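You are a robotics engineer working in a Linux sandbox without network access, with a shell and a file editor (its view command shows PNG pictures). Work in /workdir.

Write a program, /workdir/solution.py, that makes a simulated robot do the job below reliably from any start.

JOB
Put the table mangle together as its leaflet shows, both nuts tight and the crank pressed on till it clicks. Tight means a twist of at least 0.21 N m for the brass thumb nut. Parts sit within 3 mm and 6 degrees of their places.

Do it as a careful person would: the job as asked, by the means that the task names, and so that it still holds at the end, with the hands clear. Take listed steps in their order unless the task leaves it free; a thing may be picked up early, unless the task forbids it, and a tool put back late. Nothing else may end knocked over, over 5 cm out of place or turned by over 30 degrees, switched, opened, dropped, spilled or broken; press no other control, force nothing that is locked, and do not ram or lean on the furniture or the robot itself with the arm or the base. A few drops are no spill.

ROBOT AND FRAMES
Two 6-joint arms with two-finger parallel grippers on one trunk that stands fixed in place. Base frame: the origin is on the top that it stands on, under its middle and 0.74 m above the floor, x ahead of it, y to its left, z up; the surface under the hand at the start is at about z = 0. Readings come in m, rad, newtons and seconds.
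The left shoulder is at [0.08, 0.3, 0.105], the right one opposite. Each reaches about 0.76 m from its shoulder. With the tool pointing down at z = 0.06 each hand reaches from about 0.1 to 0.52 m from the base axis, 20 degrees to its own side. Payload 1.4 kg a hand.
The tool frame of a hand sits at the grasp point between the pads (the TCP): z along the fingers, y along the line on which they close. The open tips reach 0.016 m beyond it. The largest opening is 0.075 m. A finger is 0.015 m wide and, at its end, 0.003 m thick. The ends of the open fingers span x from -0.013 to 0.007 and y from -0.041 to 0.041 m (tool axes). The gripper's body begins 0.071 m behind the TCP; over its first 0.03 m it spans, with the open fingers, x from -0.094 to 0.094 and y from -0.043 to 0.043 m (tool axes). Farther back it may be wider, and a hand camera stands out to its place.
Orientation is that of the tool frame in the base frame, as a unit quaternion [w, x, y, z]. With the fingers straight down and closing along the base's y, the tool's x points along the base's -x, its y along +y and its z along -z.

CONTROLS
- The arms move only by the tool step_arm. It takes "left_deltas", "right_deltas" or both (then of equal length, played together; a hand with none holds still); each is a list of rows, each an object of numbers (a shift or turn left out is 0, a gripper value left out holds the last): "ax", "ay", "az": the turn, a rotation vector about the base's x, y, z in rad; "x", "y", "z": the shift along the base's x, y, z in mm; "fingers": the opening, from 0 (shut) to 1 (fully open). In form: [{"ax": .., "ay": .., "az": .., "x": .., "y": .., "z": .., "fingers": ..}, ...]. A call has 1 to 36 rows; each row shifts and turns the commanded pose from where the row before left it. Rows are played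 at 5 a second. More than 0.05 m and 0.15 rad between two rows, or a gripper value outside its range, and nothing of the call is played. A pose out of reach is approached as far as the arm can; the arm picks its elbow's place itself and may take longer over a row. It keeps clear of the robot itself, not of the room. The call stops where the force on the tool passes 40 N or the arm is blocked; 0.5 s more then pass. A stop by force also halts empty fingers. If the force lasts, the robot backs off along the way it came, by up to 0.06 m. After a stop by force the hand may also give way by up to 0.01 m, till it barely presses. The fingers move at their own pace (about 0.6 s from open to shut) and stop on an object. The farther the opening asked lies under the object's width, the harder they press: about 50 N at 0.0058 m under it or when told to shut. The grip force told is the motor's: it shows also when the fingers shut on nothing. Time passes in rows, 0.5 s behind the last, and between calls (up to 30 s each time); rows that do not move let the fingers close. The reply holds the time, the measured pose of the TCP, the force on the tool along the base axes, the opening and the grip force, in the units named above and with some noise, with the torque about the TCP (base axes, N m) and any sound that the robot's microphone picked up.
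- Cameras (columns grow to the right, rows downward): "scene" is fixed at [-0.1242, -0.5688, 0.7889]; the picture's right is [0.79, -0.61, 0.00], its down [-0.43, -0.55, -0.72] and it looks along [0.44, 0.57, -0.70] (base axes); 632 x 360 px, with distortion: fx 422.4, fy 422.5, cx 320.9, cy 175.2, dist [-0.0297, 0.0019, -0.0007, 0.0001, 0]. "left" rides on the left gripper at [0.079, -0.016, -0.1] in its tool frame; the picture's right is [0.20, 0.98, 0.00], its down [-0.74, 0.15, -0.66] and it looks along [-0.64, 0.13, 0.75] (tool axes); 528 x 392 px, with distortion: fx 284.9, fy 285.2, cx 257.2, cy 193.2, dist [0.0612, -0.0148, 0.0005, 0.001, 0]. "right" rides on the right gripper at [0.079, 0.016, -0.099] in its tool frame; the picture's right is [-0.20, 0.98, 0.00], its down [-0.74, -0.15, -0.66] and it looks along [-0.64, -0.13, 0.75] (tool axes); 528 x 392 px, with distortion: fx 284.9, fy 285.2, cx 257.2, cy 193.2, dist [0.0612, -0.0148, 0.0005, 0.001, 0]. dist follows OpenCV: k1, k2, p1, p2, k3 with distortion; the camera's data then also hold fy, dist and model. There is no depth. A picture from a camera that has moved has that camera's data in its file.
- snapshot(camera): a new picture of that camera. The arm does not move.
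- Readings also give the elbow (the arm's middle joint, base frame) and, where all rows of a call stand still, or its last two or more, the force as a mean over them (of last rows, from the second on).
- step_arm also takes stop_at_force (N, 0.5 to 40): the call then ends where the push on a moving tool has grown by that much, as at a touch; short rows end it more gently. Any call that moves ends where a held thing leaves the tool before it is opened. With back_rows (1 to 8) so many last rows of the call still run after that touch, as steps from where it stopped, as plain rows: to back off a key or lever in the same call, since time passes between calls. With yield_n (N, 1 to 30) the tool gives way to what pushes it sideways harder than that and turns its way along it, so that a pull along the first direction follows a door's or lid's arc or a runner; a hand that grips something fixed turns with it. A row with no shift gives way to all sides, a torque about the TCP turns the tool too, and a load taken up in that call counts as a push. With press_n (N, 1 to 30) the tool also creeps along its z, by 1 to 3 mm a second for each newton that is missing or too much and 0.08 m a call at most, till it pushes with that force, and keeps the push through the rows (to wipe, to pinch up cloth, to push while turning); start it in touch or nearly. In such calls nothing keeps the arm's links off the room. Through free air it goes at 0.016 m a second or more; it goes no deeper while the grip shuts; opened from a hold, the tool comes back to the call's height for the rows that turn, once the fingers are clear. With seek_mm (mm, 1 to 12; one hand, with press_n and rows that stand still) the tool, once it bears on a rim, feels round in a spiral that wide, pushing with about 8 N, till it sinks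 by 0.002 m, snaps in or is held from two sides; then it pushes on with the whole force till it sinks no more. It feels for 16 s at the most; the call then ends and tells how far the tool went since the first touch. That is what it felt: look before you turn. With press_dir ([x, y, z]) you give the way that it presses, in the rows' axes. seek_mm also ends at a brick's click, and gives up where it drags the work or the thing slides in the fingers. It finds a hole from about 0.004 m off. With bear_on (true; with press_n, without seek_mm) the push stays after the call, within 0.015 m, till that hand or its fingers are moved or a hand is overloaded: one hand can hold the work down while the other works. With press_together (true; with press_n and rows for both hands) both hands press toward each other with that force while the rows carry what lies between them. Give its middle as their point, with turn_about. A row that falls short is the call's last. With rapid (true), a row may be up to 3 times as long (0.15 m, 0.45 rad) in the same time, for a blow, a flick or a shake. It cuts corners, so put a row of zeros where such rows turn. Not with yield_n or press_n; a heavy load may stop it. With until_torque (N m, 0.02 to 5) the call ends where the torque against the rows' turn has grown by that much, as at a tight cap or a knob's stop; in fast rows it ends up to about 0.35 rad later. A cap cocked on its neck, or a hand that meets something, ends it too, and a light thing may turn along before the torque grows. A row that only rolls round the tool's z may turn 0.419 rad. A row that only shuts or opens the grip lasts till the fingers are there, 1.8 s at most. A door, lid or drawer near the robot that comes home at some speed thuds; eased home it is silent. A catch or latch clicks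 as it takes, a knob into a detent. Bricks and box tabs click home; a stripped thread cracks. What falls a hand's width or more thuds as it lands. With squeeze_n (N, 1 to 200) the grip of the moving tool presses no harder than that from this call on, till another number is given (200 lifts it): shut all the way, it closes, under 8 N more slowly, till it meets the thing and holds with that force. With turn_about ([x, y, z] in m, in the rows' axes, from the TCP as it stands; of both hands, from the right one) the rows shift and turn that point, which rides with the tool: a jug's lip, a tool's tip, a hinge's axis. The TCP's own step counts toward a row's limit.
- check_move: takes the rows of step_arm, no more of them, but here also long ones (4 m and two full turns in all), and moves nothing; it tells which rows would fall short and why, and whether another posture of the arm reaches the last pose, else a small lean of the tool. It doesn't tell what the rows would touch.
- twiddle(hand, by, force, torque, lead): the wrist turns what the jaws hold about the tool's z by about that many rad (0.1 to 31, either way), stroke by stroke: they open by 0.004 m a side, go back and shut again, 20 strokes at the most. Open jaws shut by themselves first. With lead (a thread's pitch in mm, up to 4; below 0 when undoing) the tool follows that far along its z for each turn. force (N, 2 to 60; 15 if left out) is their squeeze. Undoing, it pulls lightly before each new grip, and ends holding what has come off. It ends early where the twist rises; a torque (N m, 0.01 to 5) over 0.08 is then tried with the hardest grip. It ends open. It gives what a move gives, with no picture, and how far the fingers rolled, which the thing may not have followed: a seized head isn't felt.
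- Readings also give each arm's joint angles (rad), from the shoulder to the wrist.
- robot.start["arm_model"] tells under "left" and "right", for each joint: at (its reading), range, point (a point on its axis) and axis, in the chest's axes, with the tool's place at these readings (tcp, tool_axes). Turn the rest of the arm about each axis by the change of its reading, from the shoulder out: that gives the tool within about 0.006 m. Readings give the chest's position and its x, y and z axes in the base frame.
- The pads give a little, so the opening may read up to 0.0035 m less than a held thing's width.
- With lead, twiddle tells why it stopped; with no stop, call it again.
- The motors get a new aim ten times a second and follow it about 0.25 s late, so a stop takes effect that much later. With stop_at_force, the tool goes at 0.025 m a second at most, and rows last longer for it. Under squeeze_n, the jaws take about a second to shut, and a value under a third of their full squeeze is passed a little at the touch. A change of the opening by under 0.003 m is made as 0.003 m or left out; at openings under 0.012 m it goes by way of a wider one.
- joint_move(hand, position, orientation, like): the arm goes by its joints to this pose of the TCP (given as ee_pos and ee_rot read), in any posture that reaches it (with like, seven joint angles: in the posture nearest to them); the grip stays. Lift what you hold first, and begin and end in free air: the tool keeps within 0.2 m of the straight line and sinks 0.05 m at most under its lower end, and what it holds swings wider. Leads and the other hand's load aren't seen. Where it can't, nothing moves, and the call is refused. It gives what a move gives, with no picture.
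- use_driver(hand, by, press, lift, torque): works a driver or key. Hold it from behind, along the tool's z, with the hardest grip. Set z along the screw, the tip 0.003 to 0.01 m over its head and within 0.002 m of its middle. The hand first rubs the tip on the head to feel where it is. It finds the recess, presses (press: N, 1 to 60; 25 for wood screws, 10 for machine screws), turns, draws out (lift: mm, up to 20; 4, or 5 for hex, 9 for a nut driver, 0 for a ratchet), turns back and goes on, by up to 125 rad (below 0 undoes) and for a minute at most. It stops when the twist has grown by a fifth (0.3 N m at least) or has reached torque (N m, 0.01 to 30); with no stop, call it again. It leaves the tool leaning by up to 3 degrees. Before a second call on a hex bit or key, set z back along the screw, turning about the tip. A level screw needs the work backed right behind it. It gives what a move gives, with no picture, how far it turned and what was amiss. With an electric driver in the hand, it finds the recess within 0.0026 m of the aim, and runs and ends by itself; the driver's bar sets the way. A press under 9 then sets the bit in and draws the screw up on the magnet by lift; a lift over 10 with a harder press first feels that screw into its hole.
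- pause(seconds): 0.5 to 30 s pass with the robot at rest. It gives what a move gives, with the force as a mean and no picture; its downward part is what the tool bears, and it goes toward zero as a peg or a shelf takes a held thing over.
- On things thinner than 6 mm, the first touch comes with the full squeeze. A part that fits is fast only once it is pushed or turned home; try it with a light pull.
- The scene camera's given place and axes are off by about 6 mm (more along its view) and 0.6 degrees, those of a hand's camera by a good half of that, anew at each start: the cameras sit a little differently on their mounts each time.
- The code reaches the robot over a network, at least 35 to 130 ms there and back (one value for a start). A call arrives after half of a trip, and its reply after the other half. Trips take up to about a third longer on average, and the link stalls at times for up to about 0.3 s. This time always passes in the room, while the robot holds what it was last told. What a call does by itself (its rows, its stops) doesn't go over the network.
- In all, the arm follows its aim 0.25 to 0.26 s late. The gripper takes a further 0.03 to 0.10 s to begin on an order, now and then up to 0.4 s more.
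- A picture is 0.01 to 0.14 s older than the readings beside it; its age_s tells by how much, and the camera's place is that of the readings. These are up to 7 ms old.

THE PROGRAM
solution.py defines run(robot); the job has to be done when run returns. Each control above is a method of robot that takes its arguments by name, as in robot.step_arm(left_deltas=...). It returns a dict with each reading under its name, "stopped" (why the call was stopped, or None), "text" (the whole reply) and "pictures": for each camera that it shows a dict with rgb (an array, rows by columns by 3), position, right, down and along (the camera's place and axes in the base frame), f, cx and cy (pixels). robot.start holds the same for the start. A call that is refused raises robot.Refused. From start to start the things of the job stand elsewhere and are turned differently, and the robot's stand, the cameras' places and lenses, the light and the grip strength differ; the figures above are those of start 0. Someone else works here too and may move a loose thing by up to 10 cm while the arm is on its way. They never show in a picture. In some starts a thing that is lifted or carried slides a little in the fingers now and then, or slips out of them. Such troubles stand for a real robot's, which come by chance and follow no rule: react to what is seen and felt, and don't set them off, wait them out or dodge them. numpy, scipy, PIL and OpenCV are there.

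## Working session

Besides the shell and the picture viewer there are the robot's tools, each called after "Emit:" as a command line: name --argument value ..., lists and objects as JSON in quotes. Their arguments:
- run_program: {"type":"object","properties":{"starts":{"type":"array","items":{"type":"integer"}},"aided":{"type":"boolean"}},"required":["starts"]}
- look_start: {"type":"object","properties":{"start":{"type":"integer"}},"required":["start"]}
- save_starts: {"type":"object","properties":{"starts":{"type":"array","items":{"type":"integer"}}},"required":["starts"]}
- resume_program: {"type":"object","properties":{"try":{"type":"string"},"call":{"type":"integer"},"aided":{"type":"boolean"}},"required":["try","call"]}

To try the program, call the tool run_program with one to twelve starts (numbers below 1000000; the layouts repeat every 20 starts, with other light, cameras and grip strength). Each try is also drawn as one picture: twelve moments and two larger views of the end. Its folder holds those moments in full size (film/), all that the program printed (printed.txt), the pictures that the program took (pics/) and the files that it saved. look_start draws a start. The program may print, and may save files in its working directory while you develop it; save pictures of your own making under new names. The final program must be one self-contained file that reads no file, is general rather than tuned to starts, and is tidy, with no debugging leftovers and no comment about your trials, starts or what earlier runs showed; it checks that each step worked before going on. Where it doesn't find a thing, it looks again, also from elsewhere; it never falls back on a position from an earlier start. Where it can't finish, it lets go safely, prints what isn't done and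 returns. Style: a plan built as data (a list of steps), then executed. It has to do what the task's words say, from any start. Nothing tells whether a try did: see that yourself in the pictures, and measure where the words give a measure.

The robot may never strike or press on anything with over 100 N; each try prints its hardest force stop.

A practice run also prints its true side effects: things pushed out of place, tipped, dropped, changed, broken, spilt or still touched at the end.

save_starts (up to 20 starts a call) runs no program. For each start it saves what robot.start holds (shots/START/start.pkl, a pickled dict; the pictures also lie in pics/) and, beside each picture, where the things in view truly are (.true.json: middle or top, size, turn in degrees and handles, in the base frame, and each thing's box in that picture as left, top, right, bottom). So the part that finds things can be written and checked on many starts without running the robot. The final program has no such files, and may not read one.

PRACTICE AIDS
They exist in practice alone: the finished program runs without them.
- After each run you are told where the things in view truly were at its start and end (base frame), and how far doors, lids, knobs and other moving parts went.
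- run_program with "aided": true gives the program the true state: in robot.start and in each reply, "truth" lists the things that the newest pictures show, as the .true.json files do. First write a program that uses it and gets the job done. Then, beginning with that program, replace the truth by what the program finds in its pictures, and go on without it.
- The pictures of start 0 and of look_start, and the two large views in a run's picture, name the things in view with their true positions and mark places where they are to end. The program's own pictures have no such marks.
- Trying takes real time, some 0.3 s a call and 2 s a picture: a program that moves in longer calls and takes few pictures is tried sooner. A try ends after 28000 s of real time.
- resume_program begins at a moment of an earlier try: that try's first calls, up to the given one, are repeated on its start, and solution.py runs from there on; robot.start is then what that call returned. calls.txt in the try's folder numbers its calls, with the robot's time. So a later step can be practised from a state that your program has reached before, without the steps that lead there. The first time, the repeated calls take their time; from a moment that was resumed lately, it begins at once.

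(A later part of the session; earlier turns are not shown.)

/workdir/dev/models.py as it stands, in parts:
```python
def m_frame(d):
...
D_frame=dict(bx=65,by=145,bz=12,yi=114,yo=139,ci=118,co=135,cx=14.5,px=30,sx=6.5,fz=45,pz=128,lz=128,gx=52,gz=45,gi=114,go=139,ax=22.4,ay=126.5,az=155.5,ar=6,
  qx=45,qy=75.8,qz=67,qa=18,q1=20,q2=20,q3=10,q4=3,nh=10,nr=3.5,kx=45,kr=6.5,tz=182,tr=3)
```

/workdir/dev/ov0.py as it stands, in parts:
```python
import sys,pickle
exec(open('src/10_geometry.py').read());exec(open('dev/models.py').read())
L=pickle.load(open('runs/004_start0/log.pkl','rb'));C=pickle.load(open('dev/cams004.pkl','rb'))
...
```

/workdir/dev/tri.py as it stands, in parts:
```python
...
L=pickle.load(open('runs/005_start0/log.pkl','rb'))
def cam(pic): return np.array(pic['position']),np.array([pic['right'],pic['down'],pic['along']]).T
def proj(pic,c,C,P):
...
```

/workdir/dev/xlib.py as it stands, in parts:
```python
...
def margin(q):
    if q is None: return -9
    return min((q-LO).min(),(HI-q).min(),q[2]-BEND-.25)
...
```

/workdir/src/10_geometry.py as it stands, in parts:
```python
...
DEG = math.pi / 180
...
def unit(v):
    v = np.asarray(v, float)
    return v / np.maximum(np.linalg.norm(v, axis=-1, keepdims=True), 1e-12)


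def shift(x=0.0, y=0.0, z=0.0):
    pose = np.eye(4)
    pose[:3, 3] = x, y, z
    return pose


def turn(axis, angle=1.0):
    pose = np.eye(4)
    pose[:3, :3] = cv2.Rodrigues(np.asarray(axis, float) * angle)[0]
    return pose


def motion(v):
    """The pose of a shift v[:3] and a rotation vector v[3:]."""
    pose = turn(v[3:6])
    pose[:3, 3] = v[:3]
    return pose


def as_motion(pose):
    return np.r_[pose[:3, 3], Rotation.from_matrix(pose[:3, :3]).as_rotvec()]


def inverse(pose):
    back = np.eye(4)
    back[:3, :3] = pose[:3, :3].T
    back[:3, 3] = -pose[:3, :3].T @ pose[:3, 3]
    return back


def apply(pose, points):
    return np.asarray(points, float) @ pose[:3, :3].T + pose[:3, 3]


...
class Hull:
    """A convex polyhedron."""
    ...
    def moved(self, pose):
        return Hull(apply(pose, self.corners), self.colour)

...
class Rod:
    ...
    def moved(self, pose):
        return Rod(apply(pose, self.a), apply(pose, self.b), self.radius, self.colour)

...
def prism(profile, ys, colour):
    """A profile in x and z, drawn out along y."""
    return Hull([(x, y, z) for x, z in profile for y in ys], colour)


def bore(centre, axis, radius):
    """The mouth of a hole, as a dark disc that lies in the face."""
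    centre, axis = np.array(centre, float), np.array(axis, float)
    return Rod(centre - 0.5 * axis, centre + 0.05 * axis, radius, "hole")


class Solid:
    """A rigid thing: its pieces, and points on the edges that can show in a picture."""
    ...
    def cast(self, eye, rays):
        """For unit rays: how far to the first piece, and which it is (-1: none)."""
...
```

View /workdir/v/a.png

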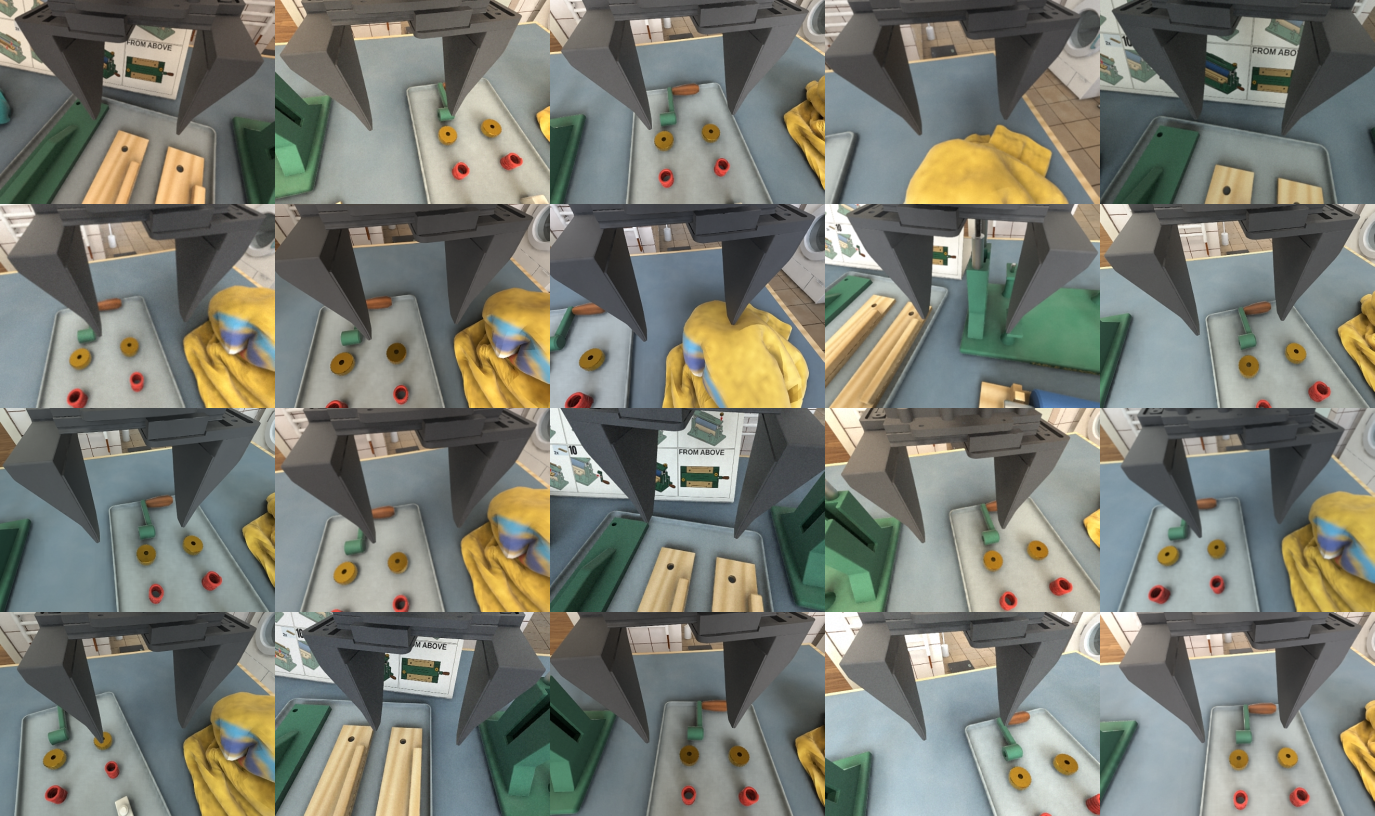

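```bash
cd /workdir; cat > src/30_vision.py <<'E'


# ----------------------------------------------------------------------------
# Pictures, and fitting solids to the edges in them
# ----------------------------------------------------------------------------

# hue from, hue to (degrees), saturation from, saturation to
COLOURS = {
    "green": (105, 168, 0.22, 2.0),
    "blue": (203, 235, 0.42, 2.0),
    "wood": (20, 58, 0.14, 0.78),
    "bronze": (10, 35, 0.60, 2.0),
    "handle": (8, 32, 0.45, 2.0),
    "brass": (35, 56, 0.58, 2.0),
    "red": (-18, 11, 0.45, 2.0),
    "white": (-180, 180, -1.0, 0.17),
    "steel": (-180, 180, -1.0, 0.20),
    "grey": (-180, 180, -1.0, 0.16),
}
NEUTRAL = ("white", "steel", "grey")
PROFILE_STEP = 0.5

Edges = namedtuple("Edges", "points owners pixels normals inner outer")


def sample(image, pixels):
    pixels = pixels.astype(np.float32)
    return cv2.remap(image, pixels[..., 0], pixels[..., 1], cv2.INTER_LINEAR,
                     borderMode=cv2.BORDER_REPLICATE)


class Shot:
    """A picture freed of distortion and colour cast, and its camera's pose as read."""

    def __init__(self, picture, on_hand=True):
        self.focal = np.array([picture["f"], picture.get("fy", picture["f"])])
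        self.centre = np.array([picture["cx"], picture["cy"]])
        matrix = np.array([[self.focal[0], 0, self.centre[0]], [0, self.focal[1], self.centre[1]], [0, 0, 1]])
        rgb = np.asarray(picture["rgb"], np.float32)
        self.size = np.array(rgb.shape[1::-1])
        maps = cv2.initUndistortRectifyMap(matrix, np.array(picture.get("dist", np.zeros(5)), float), None,
                                           matrix, rgb.shape[1::-1], cv2.CV_32FC1)
        if on_hand:
            body = rgb[-22:, 200:-200].reshape(-1, 3).mean(0)
            rgb = rgb * np.clip(body.mean() / body, 0.85, 1.18)
        self.rgb = np.clip(cv2.remap(rgb, *maps, cv2.INTER_CUBIC, borderMode=cv2.BORDER_REPLICATE), 0, 290)
        smooth = cv2.GaussianBlur(self.rgb, (0, 0), 0.6)
        red, green, blue = smooth[..., 0], smooth[..., 1], smooth[..., 2]
        self.tone = np.dstack([(red + 2 * green + blue) / 4, 0.7 * (red - green), 0.35 * (red + green) - 0.7 * blue])
        self.hsv = cv2.cvtColor(cv2.GaussianBlur(self.rgb, (0, 0), 0.9) + 3, cv2.COLOR_RGB2HSV)
        self.masks = {}
        self.read = np.eye(4)
        axes = np.array([picture["right"], picture["down"], picture["along"]]).T
        self.read[:3, :3] = Rotation.from_matrix(axes).as_matrix()
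        self.read[:3, 3] = 1000 * np.asarray(picture["position"])

    def mask(self, colour):
        """How well each pixel goes with a colour, from 0 to 1."""
        if colour not in self.masks:
            low, high, pale, deep = COLOURS[colour]
            hue, saturation = self.hsv[..., 0], self.hsv[..., 1]
            off = np.abs((hue - (low + high) / 2 + 180) % 360 - 180) - (high - low) / 2
            fits = np.clip(0.5 + np.minimum(saturation - pale, deep - saturation) / 0.1, 0, 1)
            self.masks[colour] = fits if colour in NEUTRAL else fits * np.clip(0.5 - off / 8, 0, 1)
        return self.masks[colour]

    def project(self, points):
        return points[..., :2] / np.maximum(points[..., 2:], 1.0) * self.focal + self.centre

    def rays(self, pixels):
        flat = (np.asarray(pixels, float) - self.centre) / self.focal
        return unit(np.concatenate([flat, np.ones(flat.shape[:-1] + (1,))], -1))

    def shows(self, points, border=4):
        pixels = self.project(points)
        return (points[..., 2] > 25) & ((pixels > border) & (pixels < self.size - 1 - border)).all(-1)


def cast_all(placed, rays):
    """Depth and colour of the first solid along rays from the camera."""
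    depth, colour = np.full(len(rays), np.inf), np.full(len(rays), "", "U8")
    for solid, pose in placed:
        found, which = solid.cast(inverse(pose)[:3, 3], rays @ pose[:3, :3])
        nearer = found < depth
        depth[nearer], colour[nearer] = found[nearer], solid.colours[which[nearer]]
    return depth, colour


def visible_edges(shot, solid, pose, others=(), most=700, guard=2.5):
    """The edges of a solid that show, with the colours to be expected on their two sides."""
    points, tangents, owners = solid.edges(inverse(pose)[:3, 3])
    seen = apply(pose, points)
    pixels = shot.project(seen)
    along = shot.project(seen + 0.1 * tangents @ pose[:3, :3].T) - pixels
    distance = np.linalg.norm(seen, axis=1)
    foreshortening = np.linalg.norm(along, axis=1) * distance / (0.1 * shot.focal[0])
    rows = np.flatnonzero(shot.shows(seen) & (foreshortening > 0.25))
    rows = rows[cast_all([(solid, pose)], unit(seen[rows]))[0] > distance[rows] - 0.4]
    normals = unit(along[rows][:, ::-1] * (1, -1))

    def beside(gap):
        return shot.rays(np.vstack([pixels[rows] - gap * normals, pixels[rows] + gap * normals]))

    if len(others) and len(rows):
        free = (cast_all(others, beside(guard))[0].reshape(2, -1) > distance[rows] - 1.0).all(0)
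        rows, normals = rows[free], normals[free]
    if len(rows) > most:
        pick = np.random.default_rng(0).permutation(len(rows))[:most]
        rows, normals = rows[pick], normals[pick]
    inner, outer = cast_all([(solid, pose), *others], beside(1.8))[1].reshape(2, -1)
    return Edges(points[rows], owners[rows], pixels[rows], normals, inner, outer)


def edge_profiles(shot, edges, reach):
    """Along each edge's normal: how strong a step there is, and how well its colours suit."""
    offsets = np.arange(-reach - 2, reach + 2.01, PROFILE_STEP)
    line = edges.pixels[:, None] + offsets[:, None] * edges.normals[:, None]
    tangent = edges.normals[:, None, ::-1] * (1, -1)
    tone = sum(sample(shot.tone, line + side * tangent) for side in (-1.0, 0.0, 1.0)) / 3
    step = tone[:, 5:-3] - tone[:, 3:-5]
    strength = np.linalg.norm(step, axis=2)
    level = tone[:, 4:-4, 0]
    suits = np.ones_like(strength)
    for colour in set(edges.inner) | set(edges.outer):
        for own, other, sign in ((edges.inner, edges.outer, 1), (edges.outer, edges.inner, -1)):
            rows = np.flatnonzero(own == colour)
            if not len(rows) or colour == "":
                continue
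            if colour == "hole":
                suits[rows] *= np.where(sign * step[rows, :, 0] > 0, 1.0, 0.2)
                continue
            member = sample(shot.mask(colour), line[rows])
            here, there = (member[:, :-8], member[:, 8:])[::sign]
            suits[rows] *= 0.12 + 0.88 * here
            differs = (other[rows] != colour) & (other[rows] != "hole")
            if colour not in NEUTRAL:
                suits[rows[differs]] *= 1 - np.where(other[rows[differs], None] == "", 0.7, 0.3) * there[differs]
    salient = strength ** 2 / (strength ** 2 + (2.5 + 0.035 * level) ** 2)
    peaks = np.zeros_like(suits)
    middle, before, after = strength[:, 1:-1], strength[:, :-2], strength[:, 2:]
    dominant = np.sqrt(strength / (cv2.dilate(strength, np.ones((1, 15), np.uint8)) + 1e-6))
    peaks[:, 1:-1] = ((middle >= before) & (middle > after)) * (salient * suits * dominant)[:, 1:-1]
    places = np.tile(offsets[4:-4], (len(peaks), 1))
    places[:, 1:-1] += PROFILE_STEP * np.clip(0.5 * (after - before) / np.maximum(2 * middle - before - after, 1e-6), -1, 1)
    return places, peaks


def pick_peaks(places, peaks, expected, spread):
    """For each edge the place and the worth of the best step near where it is expected."""
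    worth = peaks * np.exp(-0.5 * ((places - expected[:, None]) / spread) ** 2)
    rows, best = np.arange(len(peaks)), worth.argmax(1)
    return places[rows, best], peaks[rows, best] * (worth[rows, best] > 0.02)


Fit = namedtuple("Fit", "values information support count")


def fit_edges(shot, placing, covariance, others=(), start=None, rounds=4, most=700):
    """Find the values for which placing(values), a list of (solid, pose in the camera), suits the picture.

    The values are expected round zero with the given covariance. The result tells how much the picture
    alone says about them, and which share of the edges in view were found where they belong.
    """
    size = len(covariance)
    prior = np.linalg.inv(covariance)
    values = np.zeros(size) if start is None else np.array(start, float)
    root = np.linalg.cholesky(covariance)
    generator = np.random.default_rng(1)
    information, support, count = np.zeros((size, size)), 0.0, 0
    for index in range(rounds):
        placed = placing(values)
        nudged = [placing(values + 1e-3 * root[:, k]) for k in range(size)]
        found, slopes = [], []
        for k, (solid, pose) in enumerate(placed):
            edges = visible_edges(shot, solid, pose, [*placed[:k], *placed[k + 1:], *others], most // len(placed))
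            found.append(edges)
            slopes.append(np.stack([((shot.project(apply(near[k][1], edges.points)) - edges.pixels)
                                     * edges.normals).sum(1) / 1e-3 for near in nudged], 1))
        edges = Edges(*(np.concatenate(part) for part in zip(*found)))
        count = len(edges.points)
        if count < 8:
            return Fit(values, np.zeros((size, size)), 0.0, count)
        slope = np.vstack(slopes) @ np.linalg.inv(root)
        scale = (1.0, 0.3)[index] if index < min(2, rounds - 2) else 0.0
        reach = int(np.clip(2.8 * scale * np.percentile(np.linalg.norm(slope @ root, axis=1), 80), 5, 60))
        places, peaks = edge_profiles(shot, edges, reach)
        change = np.zeros(size)
        if scale:
            change = search_peaks(peaks, reach, slope, scale * root, values, prior, generator)
        for spread in (2.5, 1.6, 1.1, 0.9) if index < rounds - 1 else (1.1, 0.9, 0.9):
            target, worth = pick_peaks(places, peaks, slope @ change, spread)
            weight = worth / (1 + ((target - slope @ change) / (0.55 * spread)) ** 2) ** 2
            information = slope.T @ (slope * weight[:, None]) / 0.7 ** 2
            change = np.linalg.solve(information + prior, slope.T @ (weight * target) / 0.7 ** 2 - prior @ values)
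        support = float((worth * (np.abs(target - slope @ change) < 1.1)).mean())
        values = values + change
    return Fit(values, information, support, count)


def search_peaks(peaks, reach, slope, root, values, prior, generator):
    """Random search for the change of the values that lays most edges on steps."""
    rows = generator.permutation(len(peaks))[:260]
    peaks, slope = peaks[rows].astype(np.float32), slope[rows]
    changes = generator.normal(size=(1500, len(values))) @ root.T
    changes[0] = 0
    blur = max(1.2, reach / 9)
    for _ in range(7):
        half = int(2.5 * blur / PROFILE_STEP)
        bell = np.exp(-0.5 * (np.arange(-half, half + 1) * PROFILE_STEP / blur) ** 2).astype(np.float32)
        field = np.exp(cv2.dilate(np.log(peaks + 1e-3), np.ones((1, 3), np.uint8)))
        field = np.minimum(cv2.filter2D(field, -1, bell[None] / 3, borderType=cv2.BORDER_CONSTANT), 1.0)
        field[:, [0, -1]] = field.mean() / 2
        columns = np.clip((changes @ slope.T + reach) / PROFILE_STEP + 0.5, 0, field.shape[1] - 1).astype(int)
        total = values + changes
        score = field[np.arange(len(rows)), columns].mean(1) - 0.004 * ((total @ prior) * total).sum(1)
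        best = changes[np.argsort(-score)[:25]]
        root = root * 0.62
        changes = np.repeat(best, 30, 0) + generator.normal(size=(750, len(values))) @ root.T * 0.6
        changes[:25] = best
        blur = max(0.9, blur * 0.7)
    return best[0]
E
cat >> dev/models.py <<'E'
D_frame.update(bx=77,bz=11,pz=123,lz=123,qa=0,qx=48.5,kx=48.5,qz=67,q1=22,q2=22,q3=8,kr=6.5,ci=118.5,co=134.5,yi=115,gi=115,yo=138,go=138)
def m_finger(d,s):
    # s=+1: finger on tool +y, pad plane at y=0
    tip=[(d['tx'],d['t0'],d['tz']),(d['tx'],d['t1'],d['tz']),(d['fx'],d['t0'],d['fz']),(d['fx'],d['t1'],d['fz'])]
    def sect(z,y1,xn):
        k=(z-d['fz'])/(-57-d['fz']);xf=d['fx']+k*(d['bx']-d['fx']);y0=d['t0']+k*(d['b0']-d['t0'])
        return [(x,y,z) for x in(xn,xf) for y in(y0,y1)]
    knee=sect(d['kz'],d['k1'],d['kx']);base=sect(d['oz'],d['b1'],d['nx']);top=[(x,y,-64) for x in(d['nx'],d['bx']) for y in(d['b0']+1,d['b1'])]
    return [Hull(np.array(c)*(1,s,1),'grey') for c in(tip+knee,knee+base+top)]
D_finger=dict(tx=7,t0=0,t1=3,tz=15,fx=-5,fz=15,bx=-62,b0=3,kz=-10,k1=6.5,kx=7,oz=-54,b1=24,nx=7)
E
cat > dev/vl.py <<'E'
import sys,pickle,time,json
from scipy.optimize import least_squares
for f in('src/10_geometry.py','src/30_vision.py','dev/models.py'): exec(open(f).read())
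np.set_printoptions(precision=2,suppress=True,linewidth=170)
def MOUNT(h):
    s=1 if h=='right' else -1
    T=np.eye(4);T[:3,:3]=Rotation.from_euler('xyz',[-41.107,0,90+s*11.7],degrees=True).as_matrix();T[:3,3]=79.2,16*s,-99.6;return T
def draw(shot,items,sc=2,crop=None,gamma=.75,resid=True):
    im=cv2.resize((255*np.clip(shot.rgb[::-1,::-1,::-1]/255,0,1)**gamma).astype(np.uint8),None,fx=sc,fy=sc,interpolation=cv2.INTER_CUBIC)
    for e in items:
        if not len(e.points): continue
        pl,pk=edge_profiles(shot,e,5);t,w=pick_peaks(pl,pk,np.zeros(len(pl)),1.5)
        for u,tt,ww in zip(shot.size-1-e.pixels,t,w):
            c=(255,0,255) if ww>.3 and abs(tt)<.8 else ((0,255,255) if ww>.3 else (255,255,0))
            q=np.round((u+.5)*sc-.5).astype(int);im[max(q[1],0):q[1]+1+(sc>1.6),max(q[0],0):q[0]+1+(sc>1.6)]=c
    if crop is not None: im=im[int(crop[1]*sc):int(crop[3]*sc),int(crop[0]*sc):int(crop[2]*sc)]
    return im
def tile(ims,cols,out='v/a.png'):
    h=max(i.shape[0] for i in ims); w=max(i.shape[1] for i in ims)
    ims=[cv2.copyMakeBorder(i,0,h-i.shape[0],0,w-i.shape[1],0) for i in ims]
    while len(ims)%cols: ims.append(np.zeros_like(ims[0]))
    cv2.imwrite(out,np.vstack([np.hstack(ims[i:i+cols]) for i in range(0,len(ims),cols)]))
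def cov(*s): return np.diag(np.square(s))
def dimfit(build,D,free,views,iters=4,sig=3.,spreads=(3,2,1.5,1,1,1,1,1)):
    """views: dict(shot, pose (obj in cam), cov 6x6 (about obj origin), others, pose0 prior); joint fit of dims and poses"""
    D=dict(D);D0=dict(D)
    for it in range(iters):
        S=build(D);Sp=[build({**D,k:D[k]+.01}) for k in free];A=[];n=len(free);N=n+6*len(views)
        H=np.zeros((N,N));b=np.zeros(N);sup=[]
        for vi,v in enumerate(views):
            sh=v['shot'];T=v['pose'];Sv=S;Spv=Sp
            if 'wrap' in v: Sv=v['wrap'](S);Spv=[v['wrap'](q) for q in Sp]
            e=visible_edges(sh,Sv,T,v.get('others',()),2000)
            if len(e.points)<5: continue
            J=np.zeros((len(e.points),N))
            for k,q in enumerate(Spv):
                P=e.points.copy()
                for o in np.unique(e.owners):
                    a,c=Sv.pieces[o].corners,q.pieces[o].corners
                    if np.abs(a-c).max()<1e-9: continue
                    m=e.owners==o
                    if isinstance(Sv.pieces[o],Rod):
                        M=np.linalg.lstsq(np.c_[a,np.ones(len(a))],c,rcond=None)[0];P[m]=np.c_[P[m],np.ones(m.sum())]@M
                    else:
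                        ii,jj=np.triu_indices(len(a),1);sd=a[jj]-a[ii];t=((P[m][:,None]-a[ii])*sd).sum(2)/np.maximum((sd*sd).sum(1),1e-9)
                        dd=np.linalg.norm(a[ii]+np.clip(t,0,1)[...,None]*sd-P[m][:,None],axis=2);bb=dd.argmin(1);t=t[np.arange(len(bb)),bb][:,None]
                        P[m]=c[ii[bb]]*(1-t)+c[jj[bb]]*t
                J[:,k]=((sh.project(apply(T,P))-e.pixels)*e.normals).sum(1)/.01
            for k in range(6):
                J[:,n+6*vi+k]=((sh.project(apply(T@motion(np.eye(6)[k]*1e-4),e.points))-e.pixels)*e.normals).sum(1)/1e-4
            pl,pk=edge_profiles(sh,e,8);sp=spreads[it];t,w=pick_peaks(pl,pk,np.zeros(len(pl)),sp*1.2);sup.append((w*(abs(t)<1)).mean());w=w/(1+(t/(.7*sp))**2)/.5
            H+=J.T@(J*w[:,None]);b+=J.T@(w*t)
        for vi,v in enumerate(views):
            s=slice(n+6*vi,n+6*vi+6);Pi=np.linalg.inv(v['cov']);H[s,s]+=Pi;b[s]-=Pi@as_motion(inverse(v.setdefault('pose0',v['pose']))@v['pose'])
        for k,f in enumerate(free): H[k,k]+=1/sig**2;b[k]-=(D[f]-D0[f])/sig**2
        x=np.linalg.solve(H,b)
        for k,f in enumerate(free): D[f]+=x[k]
        for vi,v in enumerate(views): v['pose']=v['pose']@motion(x[n+6*vi:n+6*vi+6])
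    sd=np.sqrt(np.diag(np.linalg.inv(H)))
    print('support',np.round(sup,2));print(' '.join(f'{f}={D[f]:.2f}({sd[k]:.2f})' for k,f in enumerate(free)))
    return D
E
cat > dev/fing.py <<'E'
exec(open('dev/vl.py').read())
def both(d,g): return Solid([p.moved(shift(0,s*g/2,0)) for s in(1,-1) for p in m_finger(d,s)],2.5)
def wrapg(g): return lambda S:Solid([p.moved(shift(0,(1 if i<2 else -1)*(g-75)/2,0)) for i,p in enumerate(S.pieces)],2.5)
views=[];D=dict(D_finger);S=both(D,75);t0=time.time()
for s in range(20):
    d=pickle.load(open(f'shots/{s}/start.pkl','rb'))
    for h in('left','right'):
        sh=Shot(d['pictures'][h]);M=MOUNT(h)
        f=fit_edges(sh,lambda v:[(S,inverse(M@motion(v)))],cov(3,3,3,.006,.006,.006))
        views.append(dict(shot=sh,pose=inverse(M@motion(f.values)),pose0=inverse(M),cov=cov(2.5,2.5,2.5,.006,.006,.006),h=h,s=s))
print(time.time()-t0)
D=dimfit(lambda d:both(d,75),D,[k for k in D if k not in('t0',)],views,6)
S=both(D,75)
V=np.array([as_motion(inverse(MOUNT(v['h']))@inverse(v['pose'])) for v in views]);V[:,3:]/=DEG
for k in(0,1): print(V[k::2].mean(0),V[k::2].std(0))
print(V[:2])
tile([draw(v['shot'],[visible_edges(v['shot'],S,v['pose'])],1.3,(0,0,528,280)) for v in [views[i] for i in(0,1,27,8)]],2)
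E
python3 dev/fing.py
```

```text
2.6349916458129883
support [0.49 0.59 0.3  0.57 0.49 0.59 0.4  0.48 0.38 0.58 0.48 0.51 0.54 0.54 0.44 0.37 0.57 0.53 0.54 0.6  0.42 0.58 0.53 0.49 0.28 0.42 0.5  0.55 0.4  0.45 0.41 0.52 0.52
 0.5  0.52 0.6  0.56 0.57 0.48 0.58]
tx=5.80(0.38) t1=3.30(0.05) tz=14.33(0.11) fx=-8.78(0.41) fz=10.30(0.19) bx=-71.27(0.42) b0=4.36(0.04) kz=-12.45(0.17) k1=8.34(0.06) kx=5.54(0.38) oz=-53.67(0.09) b1=25.47(0.06) nx=5.69(0.39)
[-0.26  0.79 -2.59 -0.31 -0.03  0.04] [1.64 2.65 2.82 0.31 0.16 0.21]
[ 0.59  1.4  -2.55 -0.18  0.12  0.04] [2.03 2.   4.05 0.21 0.16 0.19]
[[-4.27  3.83 -2.11  0.01 -0.2   0.04]
 [ 2.51  0.7   2.98 -0.54 -0.01 -0.06]]
```

View /workdir/v/a.png

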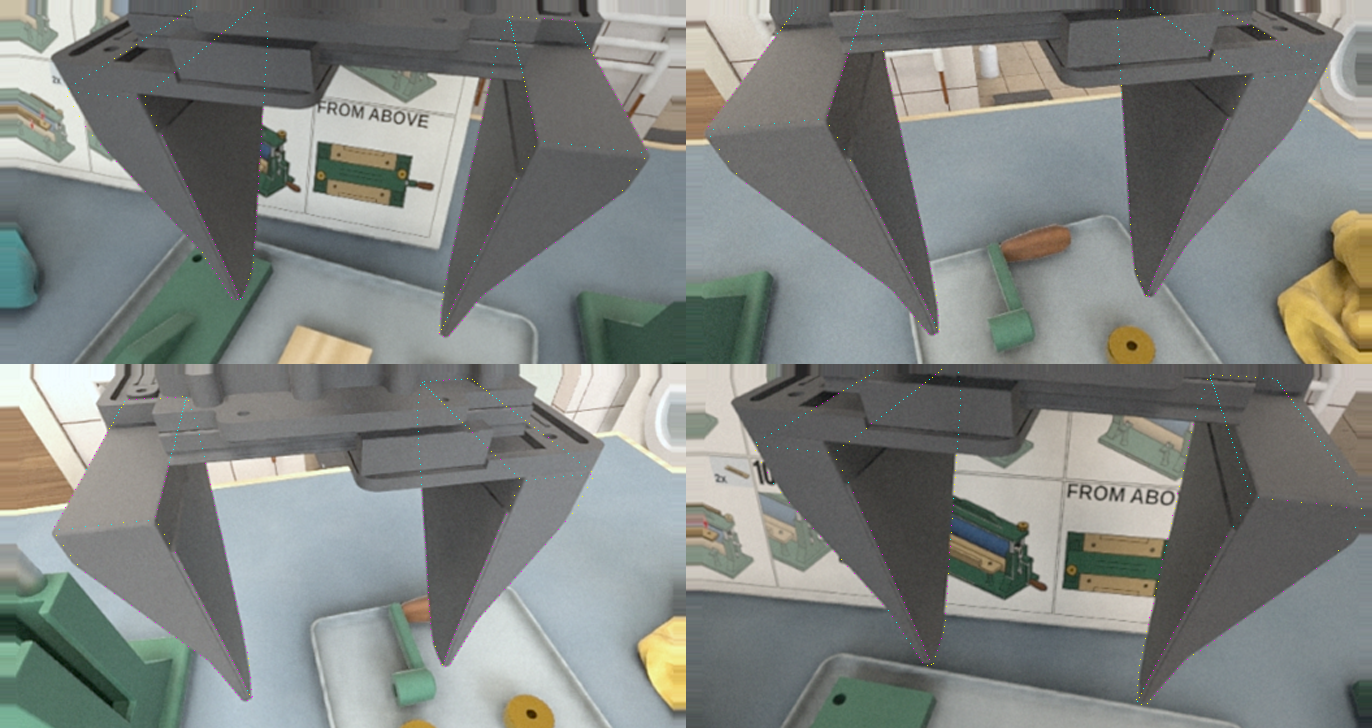

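```bash
cd /workdir; python3 - <<'E'
s=open('src/30_vision.py').read()
s=s.replace('''        if on_hand:
            body''','''        covered = (maps[0] >= 0) & (maps[0] <= self.size[0] - 1) & (maps[1] >= 0) & (maps[1] <= self.size[1] - 1)
        self.margin = cv2.distanceTransform(np.pad(covered, 1).astype(np.uint8), cv2.DIST_L2, 3)[1:-1, 1:-1]
        if on_hand:
            body''')
s=s.replace('''        pixels = self.project(points)
        return (points[..., 2] > 25) & ((pixels > border) & (pixels < self.size - 1 - border)).all(-1)''','''        pixels = np.clip(self.project(points), 0, self.size - 1).astype(int)
        return (points[..., 2] > 25) & (self.margin[pixels[..., 1], pixels[..., 0]] > border)''')
open('src/30_vision.py','w').write(s)
E
cat >> dev/models.py <<'E'
D_finger.update(tx=6,t1=3.3,tz=14.3,fx=-8.8,fz=10.3,bx=-70,b0=4.3,kz=-12.4,k1=8.3,kx=6,oz=-53.7,b1=25.5,nx=6)
BODY=Solid([box((-94,12),(-75,75),(-110,-62),'grey')],50)
E
cat > dev/fing.py <<'E'
exec(open('dev/vl.py').read())
def both(d,g): return Solid([p.moved(shift(0,s*g/2,0)) for s in(1,-1) for p in m_finger(d,s)],2.5)
def wrapg(g): return lambda S:Solid([p.moved(shift(0,(1 if i<2 else -1)*(g-75)/2,0)) for i,p in enumerate(S.pieces)],2.5)
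views=[];D=dict(D_finger);t0=time.time()
src=[(pickle.load(open(f'shots/{s}/start.pkl','rb'))['pictures'][h],h,75) for s in range(20) for h in('left','right')]
src+=[(e['pic'],e['h'],e['r'][e['h']+'_finger_gap']*1e3) for e in pickle.load(open('runs/005_start0/log.pkl','rb'))[:12]]
for pic,h,g in src:
    sh=Shot(pic);M=MOUNT(h);S=both(D,g)
    f=fit_edges(sh,lambda v:[(S,inverse(M@motion(v)))],cov(3,3,3,.004,.004,.004),[(BODY,inverse(M))])
    T=inverse(M@motion(f.values))
    views.append(dict(shot=sh,pose=T,pose0=inverse(M),cov=cov(3,3,3,.004,.004,.004),h=h,g=g,others=[(BODY,T)]))
    if g<74: views[-1]['wrap']=wrapg(g)
D=dimfit(lambda d:both(d,75),D,list(D),views,8,spreads=(2,1.5,1,1,1,1,1,1))
V=np.array([as_motion(inverse(MOUNT(v['h']))@inverse(v['pose'])) for v in views]);V[:,3:]/=DEG
W=np.array([inverse(v['pose'])[:3,3]-MOUNT(v['h'])[:3,3] for v in views])
for k in(0,1): print(V[k:40:2].mean(0),V[k:40:2].std(0),W[k:40:2].mean(0))
print(V[40::2]);print(V[41::2])
E
python3 dev/fing.py
cat > dev/fr.py <<'E'
exec(open('dev/vl.py').read())
L=pickle.load(open('runs/004_start0/log.pkl','rb'));C=pickle.load(open('dev/cams004.pkl','rb'))
TF=shift(441,12,0)@turn(Z,3*DEG);views=[]
FG=Solid([p.moved(shift(0,s*37.5,0)) for s in(1,-1) for p in m_finger(D_finger,s)],2.5)
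MM={'left':[-4.27,3.83,-2.11,0,0,0],'right':[2.51,.7,2.98,-.009,0,0]}
for i in C:
    Tc=np.eye(4);Tc[:3,3]=C[i][0]*1e3;Tc[:3,:3]=C[i][1];h=L[i]['h'];G=inverse(MOUNT(h)@motion(np.array(MM[h])))
    views.append(dict(shot=Shot(L[i]['pic']),pose=inverse(Tc)@TF,cov=cov(3,3,3,.02,.02,.02),others=[(FG,G),(BODY,G)]))
D=dimfit(m_frame,D_frame,[k for k in D_frame if k not in('tz','qa')],views,7,spreads=(3,3,2,1.5,1,1,1))
pickle.dump((D,[(v['pose']) for v in views]),open('dev/fr.pkl','wb'))
S=m_frame(D)
tile([draw(v['shot'],[visible_edges(v['shot'],S,v['pose'],v['others'],3000)],2,c) for v,c in [(views[4],(130,140,480,392)),(views[7],(130,140,480,392)),(views[3],(20,140,370,392)),(views[6],(130,140,480,392))]],2)
E
python3 dev/fr.py
```

```text
support [0.73 0.85 0.7  0.89 0.78 0.85 0.79 0.73 0.72 0.85 0.73 0.7  0.76 0.82 0.86 0.78 0.79 0.84 0.78 0.86 0.64 0.89 0.72 0.71 0.76 0.84 0.77 0.88 0.82 0.69 0.74 0.77 0.8
 0.8  0.7  0.84 0.75 0.87 0.75 0.87 0.84 0.73 0.8  0.7  0.72 0.7  0.71 0.74 0.65 0.63 0.54 0.49]
tx=7.86(0.41) t0=-0.84(0.05) t1=2.39(0.06) tz=13.22(0.41) fx=-6.00(0.45) fz=9.80(0.42) bx=-68.01(0.64) b0=3.09(0.07) kz=-13.00(0.39) k1=7.17(0.08) kx=7.71(0.41) oz=-55.15(0.34) b1=24.52(0.10) nx=7.93(0.42)
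[ 0.03 -0.47 -0.74 -0.    0.05  0.09] [1.55 2.5  3.4  0.14 0.16 0.16] [ 0.83 -0.14 -0.25]
[ 0.17  0.49 -1.34  0.01  0.09  0.  ] [1.96 1.91 4.18 0.17 0.12 0.17] [ 0.46  0.27 -1.34]
[[ 2.09 -0.15  3.83 -0.38 -0.06 -0.1 ]
 [ 2.04 -0.19  3.99 -0.37 -0.05 -0.12]
 [ 2.02 -0.25  4.97 -0.34 -0.04 -0.11]
 [ 2.06 -0.25  5.97 -0.23 -0.07 -0.06]
 [ 1.77 -0.09  7.63 -0.1   0.07 -0.11]
 [ 2.03 -0.38  1.77  0.06 -0.   -0.04]]
[[-3.96  2.77 -1.    0.12 -0.11  0.01]
 [-4.    2.72 -0.68  0.16 -0.07  0.04]
 [-3.9   2.59  0.39  0.17 -0.11 -0.01]
 [-4.17  2.62  0.72  0.17  0.01 -0.09]
 [-3.6   2.49  2.83  0.23 -0.21  0.05]
 [-4.22  2.02 -2.56  0.21 -0.02 -0.11]]
support [0.52 0.53 0.54 0.54 0.57 0.49 0.61 0.54]
bx=78.51(0.11) by=147.83(0.23) bz=9.47(0.20) yi=115.35(0.15) yo=139.12(0.18) ci=118.65(0.17) co=135.74(0.19) cx=14.49(0.08) px=31.40(0.05) sx=6.78(0.03) fz=45.70(0.26) pz=121.14(0.11) lz=121.11(0.12) gx=57.10(0.16) gz=43.49(0.22) gi=115.38(0.16) go=138.97(0.19) ax=23.04(0.05) ay=127.25(0.17) az=155.47(0.10) ar=6.28(0.03) qx=49.62(0.09) qy=76.93(0.10) qz=63.44(0.14) q1=16.92(0.12) q2=24.51(0.11) q3=9.05(0.04) q4=0.03(0.08) nh=13.30(0.11) nr=3.51(0.05) kx=49.11(0.08) kr=7.08(0.04) tr=2.85(0.04)
```

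View /workdir/v/a.png

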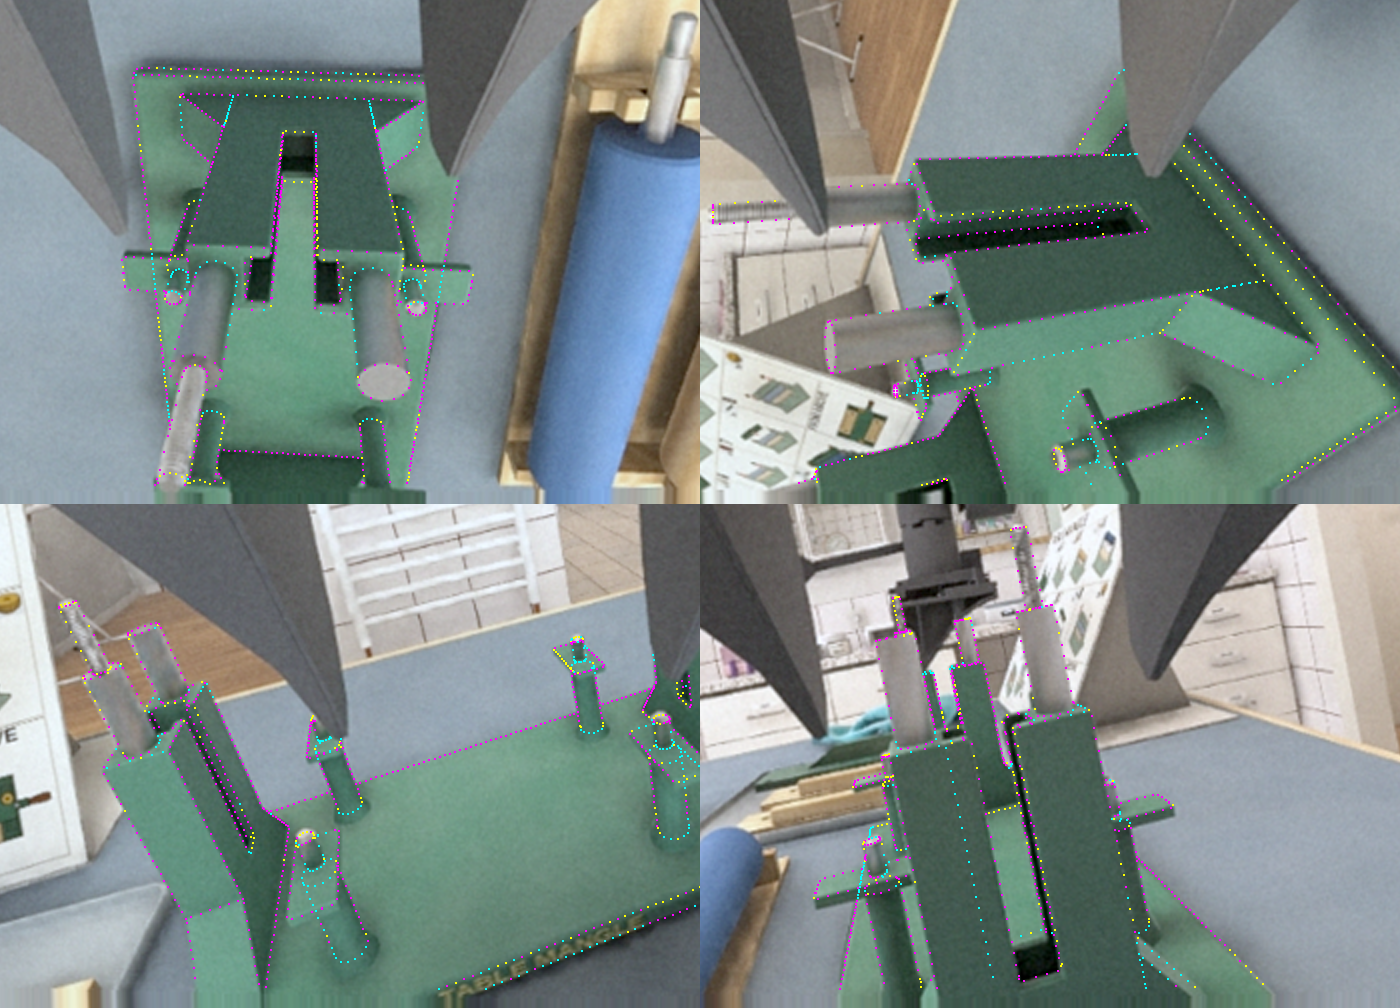

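```bash
cd /workdir; cat >> dev/models.py <<'E'
D_finger.update(tx=7.9,t0=-.8,t1=2.4,tz=13.2,fx=-6,fz=9.8,bx=-68,b0=3.1,kz=-13,k1=7.2,kx=7.7,oz=-55.1,b1=24.5,nx=7.9)
def notched(d,z0,z1,c):
    # block from z0 (plain face) to z1 (notched face)
    s=np.sign(z1-z0);a,b,w,n=d['a'],d['b'],d['w'],d['n']
    P=[box((-a,a),(-b,b),(z0,z1-s*n),c)]
    for t in(-1,1):
        P.append(prism([(t*a,z1-s*n),(t*a,z1-s*n*.62),(t*w*.74,z1-s*n*.62),(t*w*.25,z1-s*n)],(-b,b),c))
        P.append(prism([(t*a,z1-s*n*.62),(t*a,z1),(t*w,z1),(t*w*.74,z1-s*n*.62)],(-b,b),c))
    return P
def m_bearing(d): return Solid(notched(d,0,d['h'],'bronze'),1.3)
D_bearing=dict(a=13.5,b=7.5,h=24,w=6.5,n=6)
def m_block(d): return Solid(notched(d,d['h'],0,'white')+[Rod((0,0,d['h']),(0,0,d['ph']),d['pr'],'white')],1.3)
D_block=dict(a=13.5,b=7.5,h=27,w=6.5,n=6,ph=38,pr=4.5)
def m_spring(d): return Solid([Rod((0,0,0),(0,0,d['h']),d['r'],'red'),bore((0,0,d['h']),Z,d['ri'])],1.3)
D_spring=dict(h=26,r=8.2,ri=5.8)
def m_nut(d): return Solid([Rod((0,0,d['z0']),(0,0,d['h']),d['r'],'brass'),Rod((0,0,0),(0,0,d['z0']),d['rc'],'brass'),bore((0,0,d['h']),Z,d['ri'])],1.5)
D_nut=dict(h=16,r=14,z0=5,rc=7,ri=3)
def m_roller(d,c):
    P=[Rod((0,-d['l'],0),(0,d['l'],0),d['r'],c),Rod((0,d['l'],0),(0,d['e1'],0),d['s'],'steel'),Rod((0,-d['l'],0),(0,-d['e2'],0),d['s'],'steel')]
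    if c=='blue': P.append(Rod((0,-d['e2'],0),(0,-d['e3'],0),d['s3'],'steel'))
    return Solid(P,3)
D_wood=dict(l=110,r=22,s=6,e1=140,e2=140);D_rubber=dict(l=110,r=22,s=6,e1=140,e2=145,e3=162,s3=5)
def m_beam(d):
    g='green';P=[box((-d['w'],d['w']),(-d['l'],d['l']),(0,d['t']),g),Hull([(x,s*y,z) for x in(-d['rw'],d['rw']) for s in(-1,1) for y,z in((d['r0'],d['t']),(d['r1'],d['h']))],g)]
    return Solid(P+[bore((-s*d['hx'],s*d['hy'],d['t']),Z,d['hr']) for s in(-1,1)],3)
D_beam=dict(w=30,l=138,t=10,rw=6,r0=80,r1=45,h=32,hx=22.5,hy=125,hr=3.8)
def m_board(d):
    c='wood';P=[box((-d['w'],d['w']),(-d['l'],d['l']),(0,d['t']),c),box((d['r0'],d['r1']),(-d['rl'],d['rl']),(d['t'],d['h']),c)]
    return Solid(P+[bore((d['hx'],s*d['hy'],d['t']),Z,d['hr']) for s in(-1,1)],2.5)
D_board=dict(w=25,l=100,t=8,r0=15,r1=25,rl=55,h=22,hx=0,hy=75,hr=5)
def m_crank(d):
    # origin: mouth of the bore, shaft axis y, hub toward -y, arm toward +x
    g='green';A=d['A']
    P=[Rod((0,0,0),(0,-d['hl'],0),d['hr'],g),box((0,d['al']),(-d['a0'],-d['a1']),(-d['aw'],d['aw']),g),bore((0,0,0),Y,d['br'])]
    ring=lambda y,r:[(A+r*math.cos(a),y,r*math.sin(a)) for a in np.arange(8)*math.pi/4]
    P+=[Rod((A,-d['a1'],0),(A,-d['g1'],0),d['r1'],'handle'),Rod((A,-d['g1'],0),(A,-d['g2'],0),d['r2'],'handle'),Rod((A,-d['g2'],0),(A,-d['g3'],0),d['r3'],'handle')]
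    return Solid(P,1.8)
D_crank=dict(hl=26,hr=11,al=70,a0=16,a1=24,aw=6,br=5,A=62,g1=40,g2=66,g3=76,r1=7.5,r2=10,r3=8)
E
cat > dev/parts.py <<'E'
exec(open('dev/vl.py').read())
L=pickle.load(open('runs/005_start0/log.pkl','rb'))
FG=Solid([p.moved(shift(0,s*37.5,0)) for s in(1,-1) for p in m_finger(D_finger,s)],2.5)
MM={'left':[-3.96,2.77,-1,0,0,0],'right':[2.1,-.15,3.8,-.006,0,0]}
SH={}
def P(x,y,z,a): return shift(x,y,z)@turn(Z,a*DEG)
SC=dict(bearing=(m_bearing,D_bearing,[P(236,-321,4,-11),P(223,-271,4,19)]),block=(m_block,D_block,[P(295,-297,4,8),P(305,-368,4,8)]),spring=(m_spring,D_spring,[P(349,-290,4,8),P(358,-361,4,8)]),
 nut=(m_nut,D_nut,[P(400,-283,4,8),P(410,-354,4,8)]),crank=(m_crank,D_crank,[P(473,-309,15,8)@shift(-31,38,0)]),
 wood=(lambda d:m_roller(d,'wood'),D_wood,[P(212,-27,32,7)]),rubber=(lambda d:m_roller(d,'blue'),D_rubber,[P(289,-29,32,7)@shift(0,11,0)]),
 beam=(m_beam,D_beam,[P(330,407,4,88)]),board=(m_board,D_board,[P(326,315,4,-92),P(323,235,4,-92)]))
ALL=[(n,m(d),T) for n,(m,d,Ts) in SC.items() for T in Ts]
cams={}
for i in list(range(12,26))+[28,29,30]:
    sh=SH[i]=Shot(L[i]['pic']);h=L[i]['h'];G=inverse(MOUNT(h)@motion(np.array(MM[h])));C0=sh.read@motion(np.array(MM[h]))
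    vis=[(S,T) for n,S,T in ALL if sh.shows(apply(inverse(C0)@T,S.middles)).any()]
    f=fit_edges(sh,lambda v:[(S,inverse(C0@motion(v))@T) for S,T in vis],cov(5,5,5,.025,.025,.025),[(FG,G),(BODY,G)],most=1500)
    cams[i]=C0@motion(f.values),G;print(i,f.values[:3],f.values[3:]/DEG,round(f.support,2))
ims=[]
for n,fixed,idx in[('bearing','a h',range(12,16)),('block','a ph',range(12,17)),('spring','h',range(12,17)),('nut','r h',range(15,20)),('crank','hr',range(15,20)),('wood','e1 e2',(14,20,21,22,30)),('rubber','e1 e3',(14,20,21,22,30)),('beam','l',(23,24,25,28,29)),('board','l',(23,24,25,28,29))]:
    m,D,Ts=SC[n];views=[];S=m(D)
    for i in idx:
        C,G=cams[i]
        for T in Ts:
            oth=[(FG,G),(BODY,G)]+[(S2,inverse(C)@T2) for n2,S2,T2 in ALL if T2 is not T]
            T0=inverse(C)@T;f=fit_edges(SH[i],lambda v:[(S,T0@motion(v))],cov(1.5,1.5,1.5,.015,.015,.03),oth)
            if f.count>40: views.append(dict(shot=SH[i],pose=T0@motion(f.values),pose0=T0,cov=cov(1.5,1.5,1.5,.015,.015,.03),others=oth,n=f.count))
    print(n);D=dimfit(m,D,[k for k in D if k not in fixed.split()],views,6,spreads=(3,2.5,2,1.5,1,1));S=m(D)
    for v in sorted(views,key=lambda v:-v['n'])[:2 if n not in('spring','wood') else 1]:
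        e=visible_edges(v['shot'],S,v['pose'],v['others'],3000);u=v['shot'].size-1-e.pixels;c=(u.min(0)+u.max(0))/2;r=min((u.max(0)-u.min(0)).max()/2+8,190);c=np.clip(c,r,v['shot'].size-r)
        ims.append(draw(v['shot'],[e],165/r,(c[0]-r,c[1]-r,c[0]+r,c[1]+r)))
tile(ims,4)
E
python3 dev/parts.py
```

```text
12 [3.91 2.9  0.51] [ 0.56 -1.13  0.62] 0.52
13 [2.64 3.13 1.3 ] [-0.12 -0.57  1.51] 0.41
14 [0.9  2.65 1.42] [-0.34 -0.4   1.6 ] 0.43
15 [ 3.57  4.42 -0.14] [ 0.52 -1.2   1.18] 0.59
16 [ 1.28  3.54 -0.07] [ 1.22 -0.79  0.86] 0.49
17 [ 4.17  0.37 -0.48] [ 0.14 -1.52  0.67] 0.47
18 [3.16 3.07 0.92] [-0.03 -1.52 -0.04] 0.58
19 [2.56 2.85 0.45] [ 0.21 -0.46  1.91] 0.44
20 [ 0.73  4.88 -1.82] [ 1.5 -1.2  0.6] 0.45
21 [ 2.24  0.97 -0.96] [ 0.56 -0.45  1.34] 0.37
22 [ 3.87 -2.8   1.76] [-1.05 -2.19  0.5 ] 0.51
23 [-14.17   1.57   0.91] [ 0.3   3.52 -4.58] 0.51
24 [-4.59 -0.13 -1.1 ] [-0.22  2.23 -5.28] 0.55
25 [-12.34   3.83   3.83] [ 0.42  4.18 -3.94] 0.64
28 [-9.24  3.32  2.06] [ 0.55  3.26 -4.48] 0.49
29 [-6.94  0.67 -1.16] [ 0.1   2.75 -5.15] 0.57
30 [-7.69  1.2   0.46] [ 0.82  4.   -3.94] 0.42
bearing
support [0.43 0.47 0.17 0.14 0.1 ]
b=7.43(0.06) w=6.39(0.08) n=6.16(0.24)
block
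support [0.62 0.61 0.72 0.71 0.79 0.68 0.55 0.68 0.71]
b=7.39(0.04) h=26.55(0.11) w=6.30(0.23) n=5.68(0.25) pr=4.49(0.04)
spring
support [0.62 0.58 0.49 0.62 0.51 0.56 0.85 0.85 0.8  0.67]
r=8.15(0.03) ri=5.38(0.05)
nut
support [0.83 0.81 0.74 0.77 0.95 0.76 0.76 0.7  0.46 0.54]
z0=6.54(0.13) rc=6.65(0.44) ri=3.05(0.06)
crank
support [0.56 0.37 0.42 0.52 0.33]
hl=24.66(0.15) al=68.14(0.42) a0=15.58(0.17) a1=23.81(0.18) aw=5.59(0.12) br=4.62(0.20) A=62.21(0.35) g1=38.44(0.34) g2=66.67(0.56) g3=75.79(0.38) r1=7.41(0.17) r2=9.64(0.11) r3=8.18(0.22)
wood
support [0.35 0.27 0.3  0.45 0.27]
l=112.05(0.31) r=22.43(0.09) s=5.63(0.12)
rubber
support [0.55 0.31 0.55 0.71 0.43]
l=109.56(0.23) r=21.85(0.07) s=4.75(0.10) e2=145.75(0.27) s3=3.98(0.13)
beam
support [0.5  0.5  0.73 0.54 0.62]
w=30.02(0.08) t=9.83(0.19) rw=6.74(0.04) r0=84.01(0.39) r1=45.07(0.36) h=31.22(0.28) hx=22.51(0.17) hy=123.87(0.17) hr=3.43(0.10)
board
support [0.71 0.64 0.84 0.86 0.76 0.74 0.84 0.86 0.88]
w=24.94(0.05) t=7.74(0.08) r0=13.65(0.07) r1=24.94(0.09) rl=59.36(0.09) h=21.10(0.11) hx=-3.97(0.08) hy=75.05(0.08) hr=4.43(0.05)
```

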